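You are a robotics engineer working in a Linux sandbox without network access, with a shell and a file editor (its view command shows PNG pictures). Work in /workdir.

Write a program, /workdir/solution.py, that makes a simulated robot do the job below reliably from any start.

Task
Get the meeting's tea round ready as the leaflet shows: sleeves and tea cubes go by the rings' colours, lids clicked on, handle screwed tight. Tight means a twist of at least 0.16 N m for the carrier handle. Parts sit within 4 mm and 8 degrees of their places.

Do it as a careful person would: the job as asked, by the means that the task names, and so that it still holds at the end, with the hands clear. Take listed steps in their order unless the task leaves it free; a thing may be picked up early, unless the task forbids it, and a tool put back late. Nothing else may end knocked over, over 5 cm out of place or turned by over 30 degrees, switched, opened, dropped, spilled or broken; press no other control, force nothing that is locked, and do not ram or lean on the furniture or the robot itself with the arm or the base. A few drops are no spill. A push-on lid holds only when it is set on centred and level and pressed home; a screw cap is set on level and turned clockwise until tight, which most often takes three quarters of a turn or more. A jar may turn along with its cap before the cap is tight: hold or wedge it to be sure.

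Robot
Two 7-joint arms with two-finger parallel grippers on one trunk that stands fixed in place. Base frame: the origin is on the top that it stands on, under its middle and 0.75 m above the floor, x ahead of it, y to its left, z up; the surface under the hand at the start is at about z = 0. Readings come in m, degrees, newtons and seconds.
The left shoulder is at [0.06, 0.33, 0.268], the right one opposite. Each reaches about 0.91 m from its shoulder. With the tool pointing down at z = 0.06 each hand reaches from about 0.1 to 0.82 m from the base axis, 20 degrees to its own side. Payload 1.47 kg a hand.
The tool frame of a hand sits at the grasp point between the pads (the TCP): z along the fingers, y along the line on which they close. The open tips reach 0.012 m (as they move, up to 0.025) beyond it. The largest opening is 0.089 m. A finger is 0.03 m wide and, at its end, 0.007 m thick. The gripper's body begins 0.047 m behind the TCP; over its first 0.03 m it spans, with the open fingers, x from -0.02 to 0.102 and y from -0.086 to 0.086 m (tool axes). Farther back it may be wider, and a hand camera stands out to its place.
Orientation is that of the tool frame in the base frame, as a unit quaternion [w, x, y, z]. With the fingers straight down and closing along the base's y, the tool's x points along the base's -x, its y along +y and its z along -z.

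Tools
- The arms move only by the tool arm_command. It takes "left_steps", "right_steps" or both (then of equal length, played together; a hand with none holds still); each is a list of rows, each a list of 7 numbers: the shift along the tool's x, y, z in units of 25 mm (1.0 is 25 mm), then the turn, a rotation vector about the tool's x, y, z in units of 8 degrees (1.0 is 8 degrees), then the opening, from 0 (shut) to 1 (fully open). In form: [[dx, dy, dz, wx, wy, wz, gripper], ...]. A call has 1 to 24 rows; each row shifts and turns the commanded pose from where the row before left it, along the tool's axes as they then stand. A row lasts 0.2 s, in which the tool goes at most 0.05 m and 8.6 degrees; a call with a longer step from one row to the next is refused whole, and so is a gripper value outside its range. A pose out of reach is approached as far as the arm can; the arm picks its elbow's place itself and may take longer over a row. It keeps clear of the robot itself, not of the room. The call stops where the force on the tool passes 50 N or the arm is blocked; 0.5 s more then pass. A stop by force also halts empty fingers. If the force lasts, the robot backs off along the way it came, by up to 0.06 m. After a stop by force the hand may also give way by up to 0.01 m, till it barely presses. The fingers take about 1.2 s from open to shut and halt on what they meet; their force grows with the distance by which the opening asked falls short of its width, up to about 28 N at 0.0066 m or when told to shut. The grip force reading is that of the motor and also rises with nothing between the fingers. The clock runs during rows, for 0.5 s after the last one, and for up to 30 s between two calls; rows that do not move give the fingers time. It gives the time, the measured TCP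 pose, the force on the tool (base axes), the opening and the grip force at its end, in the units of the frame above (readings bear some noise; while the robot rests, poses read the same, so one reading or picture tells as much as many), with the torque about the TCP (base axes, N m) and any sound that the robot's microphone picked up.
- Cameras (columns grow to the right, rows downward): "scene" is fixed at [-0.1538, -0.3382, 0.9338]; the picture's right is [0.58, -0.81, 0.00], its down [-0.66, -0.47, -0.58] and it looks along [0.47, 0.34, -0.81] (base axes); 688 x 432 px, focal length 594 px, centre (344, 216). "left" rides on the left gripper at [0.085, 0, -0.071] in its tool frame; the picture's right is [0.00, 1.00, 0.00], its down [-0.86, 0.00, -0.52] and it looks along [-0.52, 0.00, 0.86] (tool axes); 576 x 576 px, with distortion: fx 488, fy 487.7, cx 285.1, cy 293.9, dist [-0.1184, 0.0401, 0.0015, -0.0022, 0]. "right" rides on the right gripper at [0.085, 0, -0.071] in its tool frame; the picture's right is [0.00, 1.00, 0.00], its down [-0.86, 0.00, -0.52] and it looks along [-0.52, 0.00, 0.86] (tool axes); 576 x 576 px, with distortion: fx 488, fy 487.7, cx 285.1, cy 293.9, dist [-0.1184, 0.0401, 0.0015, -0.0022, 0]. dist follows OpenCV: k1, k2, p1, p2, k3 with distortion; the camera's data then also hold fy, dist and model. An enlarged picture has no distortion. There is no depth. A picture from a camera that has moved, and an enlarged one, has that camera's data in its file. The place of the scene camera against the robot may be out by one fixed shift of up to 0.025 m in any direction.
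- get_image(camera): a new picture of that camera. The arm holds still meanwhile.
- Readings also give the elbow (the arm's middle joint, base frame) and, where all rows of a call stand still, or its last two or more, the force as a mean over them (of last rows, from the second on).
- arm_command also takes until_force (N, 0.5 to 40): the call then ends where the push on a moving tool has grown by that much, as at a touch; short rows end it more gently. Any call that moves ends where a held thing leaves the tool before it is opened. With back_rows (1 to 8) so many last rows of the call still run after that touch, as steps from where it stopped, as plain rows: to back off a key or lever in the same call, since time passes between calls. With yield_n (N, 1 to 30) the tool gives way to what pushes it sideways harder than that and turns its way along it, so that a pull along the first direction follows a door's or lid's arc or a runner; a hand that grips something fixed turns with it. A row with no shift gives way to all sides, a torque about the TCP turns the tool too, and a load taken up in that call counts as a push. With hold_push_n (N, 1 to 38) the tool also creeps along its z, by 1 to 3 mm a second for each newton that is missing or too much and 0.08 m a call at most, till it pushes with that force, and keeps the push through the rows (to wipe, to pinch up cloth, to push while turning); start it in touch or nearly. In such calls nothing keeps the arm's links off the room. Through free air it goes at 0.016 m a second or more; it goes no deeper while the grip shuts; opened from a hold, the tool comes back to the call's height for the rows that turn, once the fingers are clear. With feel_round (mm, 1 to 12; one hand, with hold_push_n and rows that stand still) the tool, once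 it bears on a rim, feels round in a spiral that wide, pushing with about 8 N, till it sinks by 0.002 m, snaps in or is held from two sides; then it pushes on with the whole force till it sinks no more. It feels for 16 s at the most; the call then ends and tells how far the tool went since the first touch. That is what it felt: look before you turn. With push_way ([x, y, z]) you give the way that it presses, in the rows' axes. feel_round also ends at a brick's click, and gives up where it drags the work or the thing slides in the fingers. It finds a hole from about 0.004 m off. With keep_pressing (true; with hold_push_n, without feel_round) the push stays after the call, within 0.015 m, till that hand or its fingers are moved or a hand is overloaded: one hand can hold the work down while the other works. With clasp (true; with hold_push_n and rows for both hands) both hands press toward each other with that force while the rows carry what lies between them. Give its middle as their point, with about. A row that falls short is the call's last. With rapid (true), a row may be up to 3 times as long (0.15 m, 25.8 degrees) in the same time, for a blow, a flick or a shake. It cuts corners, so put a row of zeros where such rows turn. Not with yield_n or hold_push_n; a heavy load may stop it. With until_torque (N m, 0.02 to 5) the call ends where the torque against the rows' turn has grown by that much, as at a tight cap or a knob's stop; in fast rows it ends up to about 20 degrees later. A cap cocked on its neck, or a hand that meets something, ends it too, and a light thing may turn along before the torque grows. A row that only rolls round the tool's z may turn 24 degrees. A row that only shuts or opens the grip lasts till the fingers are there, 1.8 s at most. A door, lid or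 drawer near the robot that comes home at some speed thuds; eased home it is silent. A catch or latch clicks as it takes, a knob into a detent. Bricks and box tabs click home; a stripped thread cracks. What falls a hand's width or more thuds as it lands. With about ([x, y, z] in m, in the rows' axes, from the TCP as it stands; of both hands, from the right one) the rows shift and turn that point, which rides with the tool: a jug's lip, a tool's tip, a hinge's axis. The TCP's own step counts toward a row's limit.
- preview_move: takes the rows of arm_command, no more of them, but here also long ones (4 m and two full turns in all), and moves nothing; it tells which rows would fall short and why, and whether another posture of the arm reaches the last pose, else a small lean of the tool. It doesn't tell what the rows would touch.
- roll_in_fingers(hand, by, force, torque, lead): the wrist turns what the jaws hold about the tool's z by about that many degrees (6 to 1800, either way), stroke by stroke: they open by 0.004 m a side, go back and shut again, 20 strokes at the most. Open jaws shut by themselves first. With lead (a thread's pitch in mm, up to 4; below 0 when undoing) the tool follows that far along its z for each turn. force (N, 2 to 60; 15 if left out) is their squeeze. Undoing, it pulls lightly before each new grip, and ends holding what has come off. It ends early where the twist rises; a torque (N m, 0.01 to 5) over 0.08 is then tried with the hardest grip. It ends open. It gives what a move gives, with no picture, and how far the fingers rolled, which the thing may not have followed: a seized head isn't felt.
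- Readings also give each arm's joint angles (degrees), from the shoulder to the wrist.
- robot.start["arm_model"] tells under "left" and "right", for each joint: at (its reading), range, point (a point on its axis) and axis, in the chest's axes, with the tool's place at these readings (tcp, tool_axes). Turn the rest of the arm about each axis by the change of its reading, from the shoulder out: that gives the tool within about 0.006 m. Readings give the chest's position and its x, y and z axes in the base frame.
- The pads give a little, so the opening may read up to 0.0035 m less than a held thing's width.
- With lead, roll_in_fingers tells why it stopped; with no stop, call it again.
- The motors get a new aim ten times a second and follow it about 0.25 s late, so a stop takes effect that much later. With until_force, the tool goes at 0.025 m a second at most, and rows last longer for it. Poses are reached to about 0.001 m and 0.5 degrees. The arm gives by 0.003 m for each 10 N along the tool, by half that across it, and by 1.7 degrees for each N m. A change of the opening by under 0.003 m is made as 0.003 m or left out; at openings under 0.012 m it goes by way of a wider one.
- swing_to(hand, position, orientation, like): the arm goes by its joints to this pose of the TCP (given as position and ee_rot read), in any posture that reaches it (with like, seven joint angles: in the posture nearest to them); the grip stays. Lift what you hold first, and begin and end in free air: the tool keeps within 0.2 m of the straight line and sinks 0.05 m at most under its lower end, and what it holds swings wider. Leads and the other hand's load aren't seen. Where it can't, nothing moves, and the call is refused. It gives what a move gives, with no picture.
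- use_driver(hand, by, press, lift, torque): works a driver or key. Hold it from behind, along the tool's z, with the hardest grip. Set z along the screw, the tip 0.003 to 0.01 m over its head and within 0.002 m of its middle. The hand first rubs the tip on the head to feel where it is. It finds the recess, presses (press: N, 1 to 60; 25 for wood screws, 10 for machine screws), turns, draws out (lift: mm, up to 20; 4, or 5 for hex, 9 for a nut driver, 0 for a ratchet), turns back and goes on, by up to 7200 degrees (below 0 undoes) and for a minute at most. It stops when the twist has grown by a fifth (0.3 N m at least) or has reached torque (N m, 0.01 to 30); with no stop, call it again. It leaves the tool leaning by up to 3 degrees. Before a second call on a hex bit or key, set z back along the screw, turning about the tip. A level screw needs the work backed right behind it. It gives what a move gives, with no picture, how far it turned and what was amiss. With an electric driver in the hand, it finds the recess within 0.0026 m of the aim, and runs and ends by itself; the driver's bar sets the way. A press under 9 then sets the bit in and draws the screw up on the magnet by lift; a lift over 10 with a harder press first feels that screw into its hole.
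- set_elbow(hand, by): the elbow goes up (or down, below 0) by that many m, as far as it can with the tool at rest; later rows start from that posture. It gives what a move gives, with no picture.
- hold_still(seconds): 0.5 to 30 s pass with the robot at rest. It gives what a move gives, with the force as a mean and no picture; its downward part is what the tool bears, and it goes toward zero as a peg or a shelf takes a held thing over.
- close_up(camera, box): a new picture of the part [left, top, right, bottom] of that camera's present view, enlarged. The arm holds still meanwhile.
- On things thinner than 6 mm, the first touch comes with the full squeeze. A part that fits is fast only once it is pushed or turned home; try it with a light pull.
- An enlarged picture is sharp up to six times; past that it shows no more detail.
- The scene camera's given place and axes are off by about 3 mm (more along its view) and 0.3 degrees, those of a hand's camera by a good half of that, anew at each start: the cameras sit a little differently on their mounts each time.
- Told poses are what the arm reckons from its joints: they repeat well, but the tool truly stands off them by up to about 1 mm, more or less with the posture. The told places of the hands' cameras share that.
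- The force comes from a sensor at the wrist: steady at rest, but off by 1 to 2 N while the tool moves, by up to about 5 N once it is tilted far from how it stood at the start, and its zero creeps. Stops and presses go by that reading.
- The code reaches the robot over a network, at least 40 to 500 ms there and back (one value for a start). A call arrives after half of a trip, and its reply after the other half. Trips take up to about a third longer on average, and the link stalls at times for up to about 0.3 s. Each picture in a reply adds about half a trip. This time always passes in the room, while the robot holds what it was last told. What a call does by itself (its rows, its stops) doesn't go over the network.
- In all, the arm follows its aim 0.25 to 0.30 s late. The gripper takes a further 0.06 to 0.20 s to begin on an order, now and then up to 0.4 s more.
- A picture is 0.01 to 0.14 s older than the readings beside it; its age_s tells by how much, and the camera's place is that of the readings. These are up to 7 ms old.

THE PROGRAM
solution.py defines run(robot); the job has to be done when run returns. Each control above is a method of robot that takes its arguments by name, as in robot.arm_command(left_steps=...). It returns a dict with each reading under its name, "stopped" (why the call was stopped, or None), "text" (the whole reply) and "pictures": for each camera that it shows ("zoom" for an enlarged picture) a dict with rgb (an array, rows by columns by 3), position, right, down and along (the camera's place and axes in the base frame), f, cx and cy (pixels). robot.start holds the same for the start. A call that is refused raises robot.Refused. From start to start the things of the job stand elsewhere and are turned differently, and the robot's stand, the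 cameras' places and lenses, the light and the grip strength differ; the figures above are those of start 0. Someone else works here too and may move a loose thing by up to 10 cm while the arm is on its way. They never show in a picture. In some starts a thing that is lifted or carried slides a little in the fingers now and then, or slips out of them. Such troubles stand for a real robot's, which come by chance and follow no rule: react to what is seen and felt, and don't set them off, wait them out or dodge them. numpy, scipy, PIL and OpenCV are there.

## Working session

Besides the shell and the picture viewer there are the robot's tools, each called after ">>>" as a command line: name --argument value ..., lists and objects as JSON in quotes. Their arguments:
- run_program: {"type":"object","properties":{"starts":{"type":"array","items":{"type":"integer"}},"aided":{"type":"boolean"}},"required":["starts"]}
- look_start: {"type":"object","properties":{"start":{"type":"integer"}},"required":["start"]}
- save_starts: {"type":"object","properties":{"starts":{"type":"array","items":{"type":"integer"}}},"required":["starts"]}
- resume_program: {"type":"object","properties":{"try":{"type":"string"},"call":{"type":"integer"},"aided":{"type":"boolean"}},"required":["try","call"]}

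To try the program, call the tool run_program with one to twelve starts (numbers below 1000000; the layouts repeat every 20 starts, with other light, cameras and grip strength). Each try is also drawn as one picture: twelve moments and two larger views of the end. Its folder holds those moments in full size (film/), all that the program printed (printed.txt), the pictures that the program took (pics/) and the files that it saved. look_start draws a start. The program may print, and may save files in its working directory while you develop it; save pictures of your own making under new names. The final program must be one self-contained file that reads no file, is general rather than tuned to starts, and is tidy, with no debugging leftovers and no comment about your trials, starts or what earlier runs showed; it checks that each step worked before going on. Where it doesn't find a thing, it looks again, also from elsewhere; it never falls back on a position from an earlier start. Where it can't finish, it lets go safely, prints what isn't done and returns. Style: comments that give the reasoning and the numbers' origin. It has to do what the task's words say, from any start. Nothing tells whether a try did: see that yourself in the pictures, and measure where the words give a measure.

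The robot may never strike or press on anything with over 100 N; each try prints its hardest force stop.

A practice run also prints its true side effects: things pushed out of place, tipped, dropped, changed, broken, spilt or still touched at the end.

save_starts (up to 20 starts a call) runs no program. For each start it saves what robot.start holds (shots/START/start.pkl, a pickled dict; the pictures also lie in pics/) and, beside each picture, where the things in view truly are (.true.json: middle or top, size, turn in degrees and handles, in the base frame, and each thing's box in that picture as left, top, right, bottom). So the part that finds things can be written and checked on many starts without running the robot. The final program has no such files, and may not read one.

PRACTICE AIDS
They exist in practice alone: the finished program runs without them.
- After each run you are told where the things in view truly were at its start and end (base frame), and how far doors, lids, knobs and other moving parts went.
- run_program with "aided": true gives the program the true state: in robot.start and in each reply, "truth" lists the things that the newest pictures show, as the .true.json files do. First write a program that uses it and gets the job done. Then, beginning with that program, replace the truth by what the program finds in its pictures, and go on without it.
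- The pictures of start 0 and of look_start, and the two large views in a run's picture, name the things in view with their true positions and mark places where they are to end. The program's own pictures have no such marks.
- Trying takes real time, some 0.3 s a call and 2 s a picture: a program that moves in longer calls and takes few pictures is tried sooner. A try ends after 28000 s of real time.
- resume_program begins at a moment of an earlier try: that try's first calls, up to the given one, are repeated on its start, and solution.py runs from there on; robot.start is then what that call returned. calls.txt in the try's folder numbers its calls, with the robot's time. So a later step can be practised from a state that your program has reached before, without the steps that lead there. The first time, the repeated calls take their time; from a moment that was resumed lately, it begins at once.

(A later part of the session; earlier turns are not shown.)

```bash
                if thing.kind == "card" and tilt(T) < 20:
                    self.fixtures.append((HOLDER, pose(T[:3, 3] * (1, 1, 0) + MAT_TOP * Z, turn(Z, heading(T[:3, 0])))))

    def find(self, thing):
        """Look for a lost thing from one lookout after another, starting near where it last was."""
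        last = self.carrier[:3, 3] if thing.T is None else thing.middle

        def distance(hand, x, y, _):
            return length(last[:2] - (x, self.home[1, 3] + hand.sign * y))

        views = []
        for spot in sorted(((hand, *lookout) for hand in self.hands for lookout in LOOKOUTS), key=lambda s: distance(*s)):
            view = self.look_down(*spot)
            if view:
                views = [view] + views[:1]
                self.review(view)
                self.search(views)
                if not thing.lost:
                    return
        raise Unfinished(f"the {thing.name} was not found")

    def review(self, view, *but):
        """Mark the loose things as lost that this picture should show well and doesn't."""
        for thing in self.things:
            if thing.lost or thing.place is not None or thing is self.held or thing in but:
                continue
            others = self.occluders(thing)
            if view.sees(apply(thing.T, thing.shape.skin), others).mean() > 0.8:
                if judge([view], thing, thing.T, others) < SEEN:
                    thing.lost = best_pose([view], thing, nearby(thing), others, 6 * MM)[0] < GONE

    def inspect(self, view, thing, starts, reach=6 * MM):
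        """Take the thing's pose from a close picture; False, and it is lost, if it isn't there."""
        score, T = best_pose([view], thing, starts, self.occluders(thing), reach)
        thing.lost = score < SEEN
        if not thing.lost:
            thing.T = turned_to_mark(view, T) if thing.kind == "lid" else T
        return not thing.lost


def nearby(thing):
    """Poses from which to fit a thing that was seen from afar: its tilt may be well off."""
    if thing.kind == "cube":
        return [thing.T] + cube_poses(thing.middle)
    if tilt(thing.T) > 40:
        return [thing.T]
    level = turned(thing.T, turn_onto(thing.T[:3, 2], Z), thing.middle)
    return [thing.T, level] + [turned(level, turn_onto(Z, up), thing.middle) for up in leaning(10)]


EOF
cat > src/g_plan.py <<'EOF'
# -------------------------------------------------------------------------------- choosing a grip

class Grip:
    """How a kind of thing is taken, in mm: its width there, the opening asked for, the height on
    its axis at which the pads meet it, and how far the finger tips reach past that."""

    def __init__(self, width, squeeze, height, depth):
        self.width, self.squeeze, self.height, self.depth = width * MM, squeeze * MM, height * MM, depth * MM


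# Sleeves and cups are soft and weigh a few grams: 3 and 5 mm of squeeze hold them and leave no
# dent. The tips stay clear of the carrier's face (sleeve), of the sleeve (cup) and of the lid's
# flange by a millimetre, so that they bear on it, right over the rim, when it is pressed on.
GRIPS = {"sleeve": Grip(60, 57, 28, 15), "cup": Grip(62, 57, 58.6, 10), "cube": Grip(24, 20, 12, 9),
         "lid": Grip(52, 46, 17, 9), "card": Grip(4, 0, 46, 18), "handle": Grip(32, 0, 111, 8)}
SHAFT_GRIPS = [Grip(18, 0, height, 8) for height in (55, 40, 68)]

HOVER = 70 * MM     # from this far back along the fingers the camera has the thing in its middle


class Plan:
    """A hand, its tool's pose in the thing's frame, how wide it comes, and where the thing goes."""

    def __init__(self, hand, grip, hold, opening, cost):
        self.hand, self.grip, self.hold, self.opening, self.cost = hand, grip, hold, opening, cost
        self.goal = None


def holds(thing, steepest):
    """Ways to hold the thing, as (grip, tool pose in its frame, cost), with the fingers pitched
    against its axis by `steepest` degrees at most."""
    lying = tilt(thing.T) > 45
    grips = SHAFT_GRIPS if thing.kind == "handle" and lying else [GRIPS[thing.kind]]
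    # Counted from the side from which the pads close along a level line.
    first = heading(thing.T[2, :3])
    sides = {"cube": (0, 90, 180, 270), "card": (90, 270)}.get(thing.kind, first + np.arange(0, 360, 180 if lying else 15))
    pitches = [p for p in ((30, 38, 45, 52, 60) if lying else (0, 12, 20, 30)) if p <= steepest]
    for (rank, grip), side, pitch, share in itertools.product(enumerate(grips), sides, pitches, (1, 0.6, 0.3)):
        for sign in {-np.sign(pitch), np.sign(pitch)}:
            if share == 1 or pitch > 0:
                back = tip_reach(grip.width) - share * grip.depth
                yield grip, pose(grip.height * Z, pointing(side, sign * pitch)) @ pose(-back * Z), 0.5 * rank + 3 * (1 - share)


def strain(hand, T):
    """How awkward a tool pose is for the arm; infinite where it is plainly out of reach. The
    wrist, 0.25 m behind the TCP, works between 0.17 and 0.7 m from the arm's base."""
    lean, roll = angle_between(T[:3, 2], -Z), abs(hand.roll(T))
    out = length((T[:3, 3] - 0.25 * T[:3, 2] - hand.base)[:2])
    if lean > 65 or roll > 155 or not 0.17 < out < 0.70:
        return np.inf
    return lean / 12 + (roll / 130) ** 2 + max(0, 0.22 - out) / 0.03 + max(0, out - 0.5) / 0.15


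def swept(opening):
    """The gripper's boxes, drawn out along the way by which it comes and goes."""
    return gripper_boxes(opening) - np.array([HOVER * Z, 0 * Z])


def crowding(T, grip, opening, cloud, floor):
    """How close the hand at T comes to other things; infinite where it would touch them or the floor."""
    heights = apply(T, corners(gripper_boxes(grip.width)))[:, 2]
    room = gap(swept(opening), apply(inverse(T), cloud))
    if room < 1.5 * MM or heights[:32].min() < floor + 2 * MM or heights[32:].min() < MAT_TOP + 8 * MM:
        return np.inf
    return max(0, 12 - room / MM) ** 2 / 20


def arm_is_clear(hand, T, cloud):
    """Whether the arm has a posture for T that keeps elbow and wrist, 50 mm thick, off everything."""
    joints = hand.posture(T)
    if joints is None:
        return False
    return all(p[2] > 0.12 and np.linalg.norm(cloud - p, axis=1).min() > 0.075 for p in hand.forward(joints)[1][3:])


def choose(bench, thing, goals, steepest, receivers=(), shunned=()):
    """The easiest plan that takes the thing from where it is to one of the goals; None if none does.

    receivers: what the thing is put into, which the fingers come close to in any case.
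    shunned: tool poses from which a try has failed.
    """
    cloud, goal_cloud = bench.cloud(thing), bench.cloud(thing, *receivers)
    near = cloud[np.linalg.norm(cloud - thing.middle, axis=1) < 0.3]
    floor = np.clip(lowest(thing.shape, thing.T), 0, MAT_TOP)
    picks = []
    for grip, hold, cost in holds(thing, steepest):
        T = thing.T @ hold
        strains = [strain(hand, T) for hand in bench.hands]
        own = apply(inverse(hold), thing.shape.skin)
        if min(strains) == np.inf or gap(gripper_boxes(grip.width + 3 * MM), own) < 0.3 * MM:
            continue
        cost += sum(2 for S in shunned if angle_between(S[:3, 1], T[:3, 1]) % 160 < 20)
        # 7 mm of air on either side of the thing, or 4 where neighbours are in the way.
        tightness, opening = min((crowding(T, grip, opening, near, floor) + extra, opening) for opening, extra
                                 in ((grip.width + 14 * MM, 0), (grip.width + 8 * MM, 1.5)))
        if tightness < np.inf and gap(swept(opening), own) > 0.3 * MM:
            for hand, awkward in zip(bench.hands, strains):
                change = abs(hand.roll(T) - hand.roll(hand.T)) / 400 + 0.4 * (hand not in bench.working)
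                picks.append(Plan(hand, grip, hold, opening, cost + tightness + awkward + change))

    known = {}

    def setting_down(plan, goal):
        T = goal @ plan.hold
        key = plan.hand.side, np.round(T * 40).astype(int).tobytes()
        if key not in known:
            known[key] = strain(plan.hand, T)
            if known[key] < np.inf:
                known[key] += crowding(T, plan.grip, plan.grip.width + 10 * MM, goal_cloud, MAT_TOP)
        return known[key] + abs(plan.hand.roll(T) - plan.hand.roll(thing.T @ plan.hold)) / 400

    # Plans are finished and checked cheapest first; one that fails puts its like further back.
    for _ in range(400):
        plan = min(picks, key=lambda p: p.cost, default=None)
        if plan is None or plan.cost == np.inf:
            return None
        if plan.goal is None:
            costs = [setting_down(plan, goal) for goal in goals]
            plan.cost, plan.goal = plan.cost + min(costs), goals[int(np.argmin(costs))]
            continue
        hand, grasp, release = plan.hand, thing.T @ plan.hold, plan.goal @ plan.hold
        if arm_is_clear(hand, grasp, cloud) and arm_is_clear(hand, release, cloud):
            bench.use(hand)
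            legs = [grasp @ pose(-HOVER * Z), grasp, shifted(grasp, 0.08 * Z), shifted(release, 0.05 * Z), release]
            if hand.can_follow(legs):
                return plan
        picks.remove(plan)
        for other in picks:
            other.cost += 0.5 * (other.hand is hand and angle_between(other.hold[:3, 2], plan.hold[:3, 2]) < 25)
    return None


EOF
cat > src/h_job.py <<'EOF'
# -------------------------------------------------------------------------------------- the job

# How high each kind's origin ends over the carrier's face, and how far it sinks to get there from
# where it is clear of what takes it (mm).
SEATS = {"sleeve": (-6, 6), "cup": (-22, 44), "cube": (-5, 55), "lid": (33.5, 4.5), "card": (0, 12), "handle": (0, 16.5)}
RIM = CARRIER_TOP + 38 * MM     # of a cup in its well
# The most that the fingers may be pitched against a thing's axis when it is put into its place.
STEEPEST = {"sleeve": 30, "cup": 30, "cube": 30, "lid": 0, "card": 0, "handle": 0}
TIGHT = 0.24    # N m: half as much again as asked for, as the wrist's sensor is off by up to 0.04


def turns_alike(kind):
    """The turns about its own axis that leave a thing as the leaflet shows it."""
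    return {"cube": (0, 90, 180, 270), "card": (0, 180), "lid": (0,)}.get(kind, range(0, 360, 15))


def place_of(kind, well=None):
    """A thing's pose in the carrier's frame. The lids' sip marks point to the card's side."""
    spot = CARRIER.SLOT * (1, 1, 0) if kind == "card" else np.zeros(3) if well is None else well
    return pose(spot + SEATS[kind][0] * MM * Z, turn(Z, 180 * (kind == "lid")))


class Job:
    def __init__(self, robot):
        self.bench = Bench(robot)

    def run(self):
        rings = dict(zip(self.bench.survey(), CARRIER.WELLS))
        for kind in SEATS:
            places = {colour: place_of(kind, well) for colour, well in rings.items()}
            self.step(kind, {"orange": place_of(kind), None: place_of(kind)} if kind in ("card", "handle") else places)

    def step(self, kind, places):
        """Put all things of a kind into their places, those by the hand that is at work first."""
        bench = self.bench
        things = [t for t in bench.things if t.kind == kind]
        for thing in things:
            thing.failures = []
        while True:
            left = [t for t in things if t.place is None]
            if not left:
                return
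            thing = min(left, key=lambda t: (len(t.failures), t.lost or min(
                (length(t.middle - hand.base) for hand in bench.working), default=0)))
            if len(thing.failures) >= 5:
                raise Unfinished(f"the {thing.name} could not be put into its place")
            if thing.lost:
                bench.find(thing)
            if thing.colour in places:
                place = places[thing.colour]
            else:
                free = [p for p in places.values() if not any(t.place is p for t in things)]
                place = min(free, key=lambda p: length(apply(bench.carrier, p[:3, 3]) - thing.middle))
            if not self.bring(thing, place):
                thing.failures.append(bench.last_grasp)

    def bring(self, thing, place):
        """One try at putting the thing into its place; whether it is seen to sit there."""
        bench = self.bench
        receivers = [t for t in bench.things if t.place is not None and length((t.place - place)[:2, 3]) < 0.01]
        bench.last_grasp = thing.T

        def plan():
            # A cube is let go with its middle 7 mm under the rim.
            raised = shifted(bench.carrier @ place, 36 * MM * Z * (thing.kind == "cube"))
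            goals = [raised @ pose(R=turn(Z, a)) for a in turns_alike(thing.kind)]
            direct = choose(bench, thing, goals, STEEPEST[thing.kind], receivers, thing.failures)
            return direct or choose(bench, thing, self.free_spots(thing), 90, shunned=thing.failures)

        chosen = self.take(thing, plan)
        if chosen is None:
            return False
        if length(apply(inverse(bench.carrier), chosen.goal[:3, 3])[:2]) > 0.15:
            return self.stand_up(thing, chosen) and self.bring(thing, place)
        return self.put(thing, chosen, place, receivers)

    def free_spots(self, thing):
        """Poses in which the thing would stand upright on the mat with room all round."""
        cloud = self.bench.cloud(thing)[:, :2]
        spots = sorted(apply(self.bench.home, MAT_SPOTS), key=lambda p: length(p - thing.middle))
        spots = [p for p in spots if np.linalg.norm(cloud - p[:2], axis=1).min() > 0.06][:6]
        return [pose(p - lowest(thing.shape, np.eye(4)) * Z, turn(Z, a)) for p in spots for a in range(0, 360, 20)]

    # Taking

    def take(self, thing, plan):
        """Look at the thing from close by, go down round it, look again and grip. Gives the plan
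        that was followed, or None with the hand empty and clear."""
        bench, seen_from = self.bench, None
        for _ in range(5):
            if thing.lost:
                bench.find(thing)
            chosen = plan()
            if chosen is None:
                return None
            hand, grasp = chosen.hand, thing.T @ chosen.hold
            hover = grasp @ pose(-HOVER * Z)
            hand.asked = chosen.opening
            bench.travel(hand, hover)
            if seen_from is not None and length(seen_from - hover[:3, 3]) < 25 * MM:
                break
            view = hand.look()
            bench.review(view, thing)
            seen_from = hover[:3, 3] if bench.inspect(view, thing, nearby(thing)) else None
        else:
            return None

        bench.last_grasp = grasp
        hand.move(grasp, until_force=3)
        before = thing.middle
        there = length((hand.T - grasp)[:3, 3]) < 4 * MM and bench.inspect(hand.look(), thing, [thing.T], 3 * MM)
        if there and length(thing.middle - before) < 5 * MM:
            hand.set_opening(chosen.grip.squeeze)
            # The opening may read 3.5 mm under a held thing's width; a soft one gives more.
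            if hand.opening > chosen.grip.squeeze + 1.5 * MM or thing.kind in ("sleeve", "cup"):
                chosen.hold = centred(thing, inverse(hand.T) @ thing.T, chosen.grip)
                bench.held = thing
                return chosen
        self.let_go(hand, chosen.opening)
        return None

    def let_go(self, hand, opening, back=HOVER):
        hand.set_opening(opening)
        self.bench.held = None
        hand.move(hand.T @ pose(-back * Z))

    # Carrying

    def carry(self, thing, plan, goal):
        """Carry the thing to the pose `goal` and look at how it sits in the fingers now. Gives
        that picture, or None if the thing is gone."""
        hand = plan.hand
        self.bench.travel(hand, goal @ plan.hold, apply(inverse(plan.hold), thing.shape.skin))
        return self.look_at_load(thing, plan)

    def look_at_load(self, thing, plan):
        hand = plan.hand
        view = hand.look()
        expected = hand.T @ inverse(plan.hold)
        shape = thing.shape
        if thing.kind in ("sleeve", "cup"):
            shape = Squeezed(shape, plan.hold[:3, 1], min(1, (hand.opening + 0.8 * MM) / plan.grip.width))
        # Between flat pads a thing can slide, and swing about the closing line; a round one can
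        # also rock a little.
        rock = 0.2 if thing.kind in ("cube", "card") else 3
        pivot = apply(expected, plan.grip.height * Z)
        fits = []
        for slide, swing in itertools.product((0, 7 * MM), (0, -14, 14)):
            start = shifted(turned(expected, turn(hand.T[:3, 1], swing), pivot), -slide * Z)
            T = fit([view], shape, start, (5, 0.5, 5, rock, 12, 0.2), 4 * MM, colour=thing.tint, axes=hand.T[:3, :3])
            fits.append((support([view], shape, T, colour=thing.tint)[0], T))
            if fits[0][0] > 0.75:
                break
        score, thing.T = max(fits, key=lambda f: f[0])
        if score < GONE or (thing.kind not in ("sleeve", "cup") and hand.opening < plan.grip.squeeze + 1.5 * MM):
            self.bench.held, thing.lost = None, True
            return None
        plan.hold = inverse(thing.T) @ hand.T
        return view

    def stand_up(self, thing, plan):
        """Set the thing down upright on the mat, to be taken anew from above."""
        hand = plan.hand
        if self.carry(thing, plan, shifted(plan.goal, 15 * MM * Z)) is None:
            return False
        level = turned(thing.T, turn_onto(thing.T[:3, 2], Z), thing.T[:3, 3])
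        hand.settle(level @ plan.hold)
        hand.move(shifted(hand.T, (MAT_TOP - 3 * MM - lowest(thing.shape, level)) * Z), 0.002, until_force=2)
        thing.T = hand.T @ inverse(plan.hold)
        self.let_go(hand, min(FULL_OPENING, 2 * thing.shape.skin[:, 1].max() + 20 * MM))
        return self.bench.inspect(hand.look(), thing, nearby(thing)) and tilt(thing.T) < 10

    # Putting

    def aim(self, thing, plan, place, view, receivers):
        """Where the thing is to end, from a picture that shows both it and the carrier."""
        bench = self.bench
        others = bench.occluders()[1:] + [(thing.shape, thing.T)]
        T = fit([view], CARRIER, bench.carrier, (2, 2, 0.3, 0.1, 0.1, 1), 3 * MM, others)
        if support([view], CARRIER, T, others)[0] > GONE:
            bench.move_carrier(T)
        goal = bench.carrier @ place
        for cup in receivers:
            if cup.kind == "cup":
                others = bench.occluders(cup) + [(thing.shape, thing.T)]
                cup.T = fit([view], CUP, cup.T, (0.7, 0.7, 0.3, 0.3, 0.3, 1), 2 * MM, others)
                goal[:2, 3] = apply(cup.T, CUP.height * Z)[:2]
        # Of the turns that count as the same, the one nearest to how the thing is held.
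        now = heading((turn_onto(thing.T[:3, 2], Z) @ thing.T[:3, :3])[:, 0]) - heading(goal[:3, 0])
        exact = {"cube": 90, "card": 180, "lid": 360}.get(thing.kind)
        return goal @ pose(R=turn(Z, now - wrap(now, exact) if exact else now))

    def put(self, thing, plan, place, receivers):
        bench, hand = self.bench, plan.hand
        clear = (SEATS[thing.kind][1] + 10) * MM * Z
        view = self.carry(thing, plan, shifted(pose((bench.carrier @ place)[:3, 3], plan.goal[:3, :3]), clear))
        if view is None:
            return False
        goal = self.aim(thing, plan, place, view, receivers)
        hand.settle(shifted(goal, clear) @ plan.hold)
        fitted = getattr(self, f"lower_{thing.kind}")(thing, plan, goal)
        self.let_go(hand, plan.grip.width + (3 if thing.kind == "cube" else 12) * MM, 90 * MM)

        thing.T = goal
        if not bench.inspect(hand.look(), thing, [goal, hand.T @ pose(90 * MM * Z) @ inverse(plan.hold)], 3 * MM):
            return False
        if fitted and misplaced(thing, bench.carrier @ place) < 0.8:
            thing.place = place
        return thing.place is not None

    def touch_down(self, plan, goal, force=2):
        """Lower the thing at 10 mm a second till it bears; gives how far it is over its goal."""
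        plan.hand.move(shifted(goal, -2 * MM * Z) @ plan.hold, 0.002, until_force=force)
        return (plan.hand.T @ inverse(plan.hold) - goal)[2, 3]

    def lower_sleeve(self, thing, plan, goal):
        self.touch_down(plan, shifted(goal, 1 * MM * Z))
        return True

    def lower_cup(self, thing, plan, goal):
        plan.hand.move(shifted(goal, 12 * MM * Z) @ plan.hold, until_force=2)
        return self.lower_sleeve(thing, plan, goal)

    def lower_cube(self, thing, plan, goal):
        """The fingers' backing strips don't fit into a cup, so the tips go in by 4 mm only."""
        T = goal @ plan.hold
        dip = 4 * MM if angle_between(T[:3, 2], -Z) < 6 else -1 * MM
        tips = apply(T, corners(gripper_boxes(plan.grip.width)[:2]))[:, 2].min()
        plan.hand.move(shifted(T, (RIM - dip - tips) * Z), 0.003, until_force=2)
        return True

    def lower_lid(self, thing, plan, goal):
        """A centred lid drops over the rim and stops 1 mm short of home; one that is off by more
        than about 1.5 mm bears on the rim 3 mm higher, and must not be pressed there."""
        hand = plan.hand
        if self.touch_down(plan, goal) > 2.8 * MM:
            hand.press(8, feel_round=3)
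        return any(hand.press(force) for force in (12, 18, 25, 32, 38))

    def lower_card(self, thing, plan, goal):
        if self.touch_down(plan, goal, 3) > 4 * MM:
            plan.hand.press(8, feel_round=3)
        return True

    def lower_handle(self, thing, plan, goal):
        """The handle slips 12 mm over the stud before its thread starts; three turns make it tight."""
        hand = plan.hand
        if self.touch_down(plan, goal, 3) > 10 * MM:
            hand.press(8, feel_round=3)
        for _ in range(3):
            reply = hand.note(hand.robot.roll_in_fingers(hand=hand.side, by=1440, force=25, torque=TIGHT, lead=1.25))
            if "torque" in (reply["stopped"] or ""):
                return True
        return False


def centred(thing, in_tool, grip):
    """The tool's pose in the thing's frame once the pads have closed on it and centred it."""
    pinch = apply(in_tool, grip.height * Z)
    if thing.kind in ("cube", "card"):
        face = max((side * axis for axis in in_tool[:3, :3].T for side in (-1, 1)), key=lambda axis: axis[1])
        in_tool = turned(in_tool, turn_onto(face, Y), pinch)
    return inverse(shifted(in_tool, -pinch[1] * Y))


def misplaced(thing, goal):
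    """How far the thing is from its goal, as a share of the 4 mm and 8 degrees allowed."""
    off = inverse(goal) @ thing.T
    twist = wrap(heading(off[:3, 0]), 90) if thing.kind in ("cube", "card") else 0
    return max(length(apply(off, thing.shape.middle) - thing.shape.middle) / (4 * MM), np.hypot(tilt(off), twist) / 8)


def run(robot):
    job = Job(robot)
    try:
        job.run()
    except Unfinished as reason:
        print(f"Not finished: {reason}.")
    job.bench.use(None)
EOF
cat > dev/trace.py <<'EOF'


# ---- dev tracing (not part of the solution)
import time as _time, pickle as _pickle, functools as _ft, os as _os
_S={'truth':None,'clock':0,'t0':_time.time(),'pic':0}
def mm(v): return np.round(np.asarray(v)*1000,1).tolist()
def P(*a):
    with open('trace.txt','a') as f: print(f"{_S['clock']:5.0f}",*a,file=f)
_NAME={'sleeve':'sleeve','cup':'small tea cup','cube':'cube','lid':'lid','card':'card','handle':'handle'}
def _tr(thing,T=None):
    T=thing.T if T is None else T
    if T is None: return ''
    m=apply(T,thing.shape.middle); s=f"@{np.round(m*1000).astype(int).tolist()} t{tilt(T):.0f}"
    c=[(length(np.array(u['centre'])-m),u) for u in _S['truth'] or [] if _NAME[thing.kind] in u['name'] and (thing.colour not in RING_COLOURS or thing.colour in u['name'])]
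    if c:
        d,u=min(c,key=lambda a:a[0]); s+=f" err{mm(m-np.array(u['centre']))} tt{u['tilt']}"
        if thing.kind in('cube','card','lid'): s+=f" yaw{wrap(heading(T[:3,0])-u['yaw']+90,{'cube':90,'card':180,'lid':360}[thing.kind]):.0f}"
    return s
class _Robot:
    def __init__(s,r): s._r=r; s.start=r.start; s.Refused=r.Refused; s.n=0
    def __getattr__(s,name):
        f=getattr(s._r,name)
        def g(**k):
            s.n+=1
            try: r=f(**k)
            except s._r.Refused as e: P('REFUSED',name,e); raise
            _S['clock']=r.get('clock',_S['clock']); _S['call']=s.n
            if name=='get_image': _S['truth']=r.get('truth'); _S['pic']=s.n
            if name=='preview_move' and 'every row' not in r['text']: P('   preview:',r['text'][:150])
            h=k.get('hand') or ('left' if 'left_steps' in k else 'right')
            st=(r.get('stopped') or '').split(';')[0].split('): ')[-1]
            if name=='roll_in_fingers' or r.get('heard') or 'feel_round' in k or 'hold_push_n' in k or (st and 'as was asked' not in st):
                P(f"   #{s.n} {name}",{a:b for a,b in k.items() if 'steps' not in a},'|',st,'|',{a:b for a,b in r.items() if a in('heard','fingers rolled','strokes') or 'went since' in a},mm(r[h+'_position']),'w',r[h+'_width'],'F',r[h+'_force'],'M',r[h+'_moment'])
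            return r
        return g
def _wrap(owner,name,after):
    f=getattr(owner,name) if owner else globals()[name]
    @_ft.wraps(f)
    def g(*a,**k):
        t=_time.process_time(); r=f(*a,**k); _S['cpu']=_time.process_time()-t; after(r,*a,**k); return r
    setattr(owner,name,g) if owner else globals().__setitem__(name,g)
def _bp(r,views,thing,*a,**k): _S['score']=r[0]; _S['bpT']=r[1]
def _sup(r,*a,**k): _S.setdefault('sups',[]).append(round(float(r[0]),2)); _S['sups']=_S['sups'][-6:]
_wrap(None,'best_pose',_bp); _wrap(None,'support',_sup)
_wrap(Bench,'inspect',lambda r,b,v,t,*a,**k:P(f"  inspect#{_S['pic']}",t.name,f"{_S['score']:.2f}",_tr(t,_S['bpT']),'' if r else 'LOST'))
def _search(r,b,views):
    new=[t for t in b.things if not t.lost and t.name+str(id(t)) in _S.get('lost',{x.name+str(id(x)) for x in b.things})]
    P(f"search#{_S['pic']} cpu{_S['cpu']:.0f} found",[t.name+_tr(t) for t in new] if len(new)<6 else len(new),'missing',[t.name for t in b.things if t.lost])
_s0=Bench.search
def _s1(b,views): _S['lost']={x.name+str(id(x)) for x in b.things if x.lost}; return _s0(b,views)
Bench.search=_s1; _wrap(Bench,'search',_search)
_r0=Bench.review
def _r1(b,view,*but):
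    was=[t for t in b.things if t.lost]; _r0(b,view,*but)
    for t in b.things:
        if t.lost and t not in was: P(f"  review#{_S['pic']} LOST",t.name,_tr(t))
Bench.review=_r1
def _ch(r,b,t,goals,*a,**k):
    if r is None: P('plan',t.name,'NONE',f"cpu{_S['cpu']:.1f}"); return
    G=t.T@r.hold; Rr=r.goal@r.hold
    P('plan',t.name,r.hand.side,f"cost{r.cost:.1f} lean{angle_between(G[:3,2],-Z):.0f}/{angle_between(Rr[:3,2],-Z):.0f} roll{r.hand.roll(G):.0f}/{r.hand.roll(Rr):.0f} open{r.opening*1000:.0f} goal{np.round(r.goal[:2,3]*1000).astype(int).tolist()} cpu{_S['cpu']:.1f} call{_S['call']}")
_wrap(None,'choose',_ch)
_wrap(Job,'look_at_load',lambda r,j,t,p:P(f"  load#{_S['pic']}",t.name,_S['sups'][-1],_tr(t),'w',mm(p.hand.opening),'in tool',mm(inverse(p.hold)[:3,3]),'' if r else 'GONE'))
_wrap(Job,'aim',lambda r,j,t,*a:P('  aim',mm(r[:3,3]),'carrier',mm(j.bench.carrier[:3,3]),f"{heading(j.bench.carrier[:3,0]):.1f}",_S['sups'][-1]))
_wrap(Job,'touch_down',lambda r,j,p,*a:P('  touch',mm(r),'at',mm((p.hand.T@inverse(p.hold))[:2,3]),'F',p.hand.force.tolist(),'stop' if p.hand.stop else ''))
_wrap(Job,'put',lambda r,j,t,p,place,*a:P('  =>',t.name,'OK' if r else 'FAILED',f"{misplaced(t,j.bench.carrier@place):.2f}"))
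_wrap(Job,'take',lambda r,j,t,*a:None if r else P('  take FAILED',t.name))
_wrap(Bench,'calibrate',lambda r,b,h:P('calib',h.side,mm(h.mount[:3,3]),mm(b.carrier[:3,3]),r))
_run=run
def run(robot):
    try: _run(_Robot(robot))
    except Exception:
        import traceback; P(traceback.format_exc()); raise
    finally:
        import resource
        P(f"END real{_time.time()-_S['t0']:.0f} cpu{_time.process_time():.0f} mem{resource.getrusage(resource.RUSAGE_SELF).ru_maxrss//1024}")
EOF
dev/build.sh dev/trace.py; python3 -m pyflakes solution.py 2>&1 | head
```

```text
1595 solution.py
python3.13: No module named pyflakes
```

```bash
cd /workdir && ls src dev runs && wc -l src/*.py && cat dev/build.sh
```

```text
dev:
base.py
build.sh
c1.py
c2.py
c3.py
c4.py
c5.py
c6.py
c7.py
d1.py
k1.py
lg.py
m0.png
m1.py
m12.png
m16.png
m2.py
m3.py
m4.png
m8.png
mont.py
mounts.pkl
pr.sh
sheet.py
t.pkl
t1.py
t2.py
t3.py
t4.py
t5.py
tr.py
trace.py
u.py
v.png
v.py
x0.py
x1.py
x2.py

runs:
002_start1
003_start9
004_start9
005_start9
006_start9
007_start7
008_start10
008_start11
008_start14
008_start15
008_start16
008_start17
008_start19
008_start2
008_start3
008_start4
008_start5
008_start9
009_start7
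010_start0
012_start0
012_start100
012_start20
012_start40
012_start6
012_start80

src:
a_geometry.py
b_shapes.py
c_view.py
d_find.py
e_hand.py
f_bench.py
g_plan.py
h_job.py
   91 src/a_geometry.py
  195 src/b_shapes.py
  193 src/c_view.py
  266 src/d_find.py
  159 src/e_hand.py
  203 src/f_bench.py
  133 src/g_plan.py
  279 src/h_job.py
 1519 total
#!/bin/bash
# dev/build.sh [extra files...]  -> solution.py
cd /workdir; cat src/[a-z]_*.py "$@" > solution.py; python3 -c "import ast;ast.parse(open('/workdir/solution.py').read())"; wc -l solution.py
```

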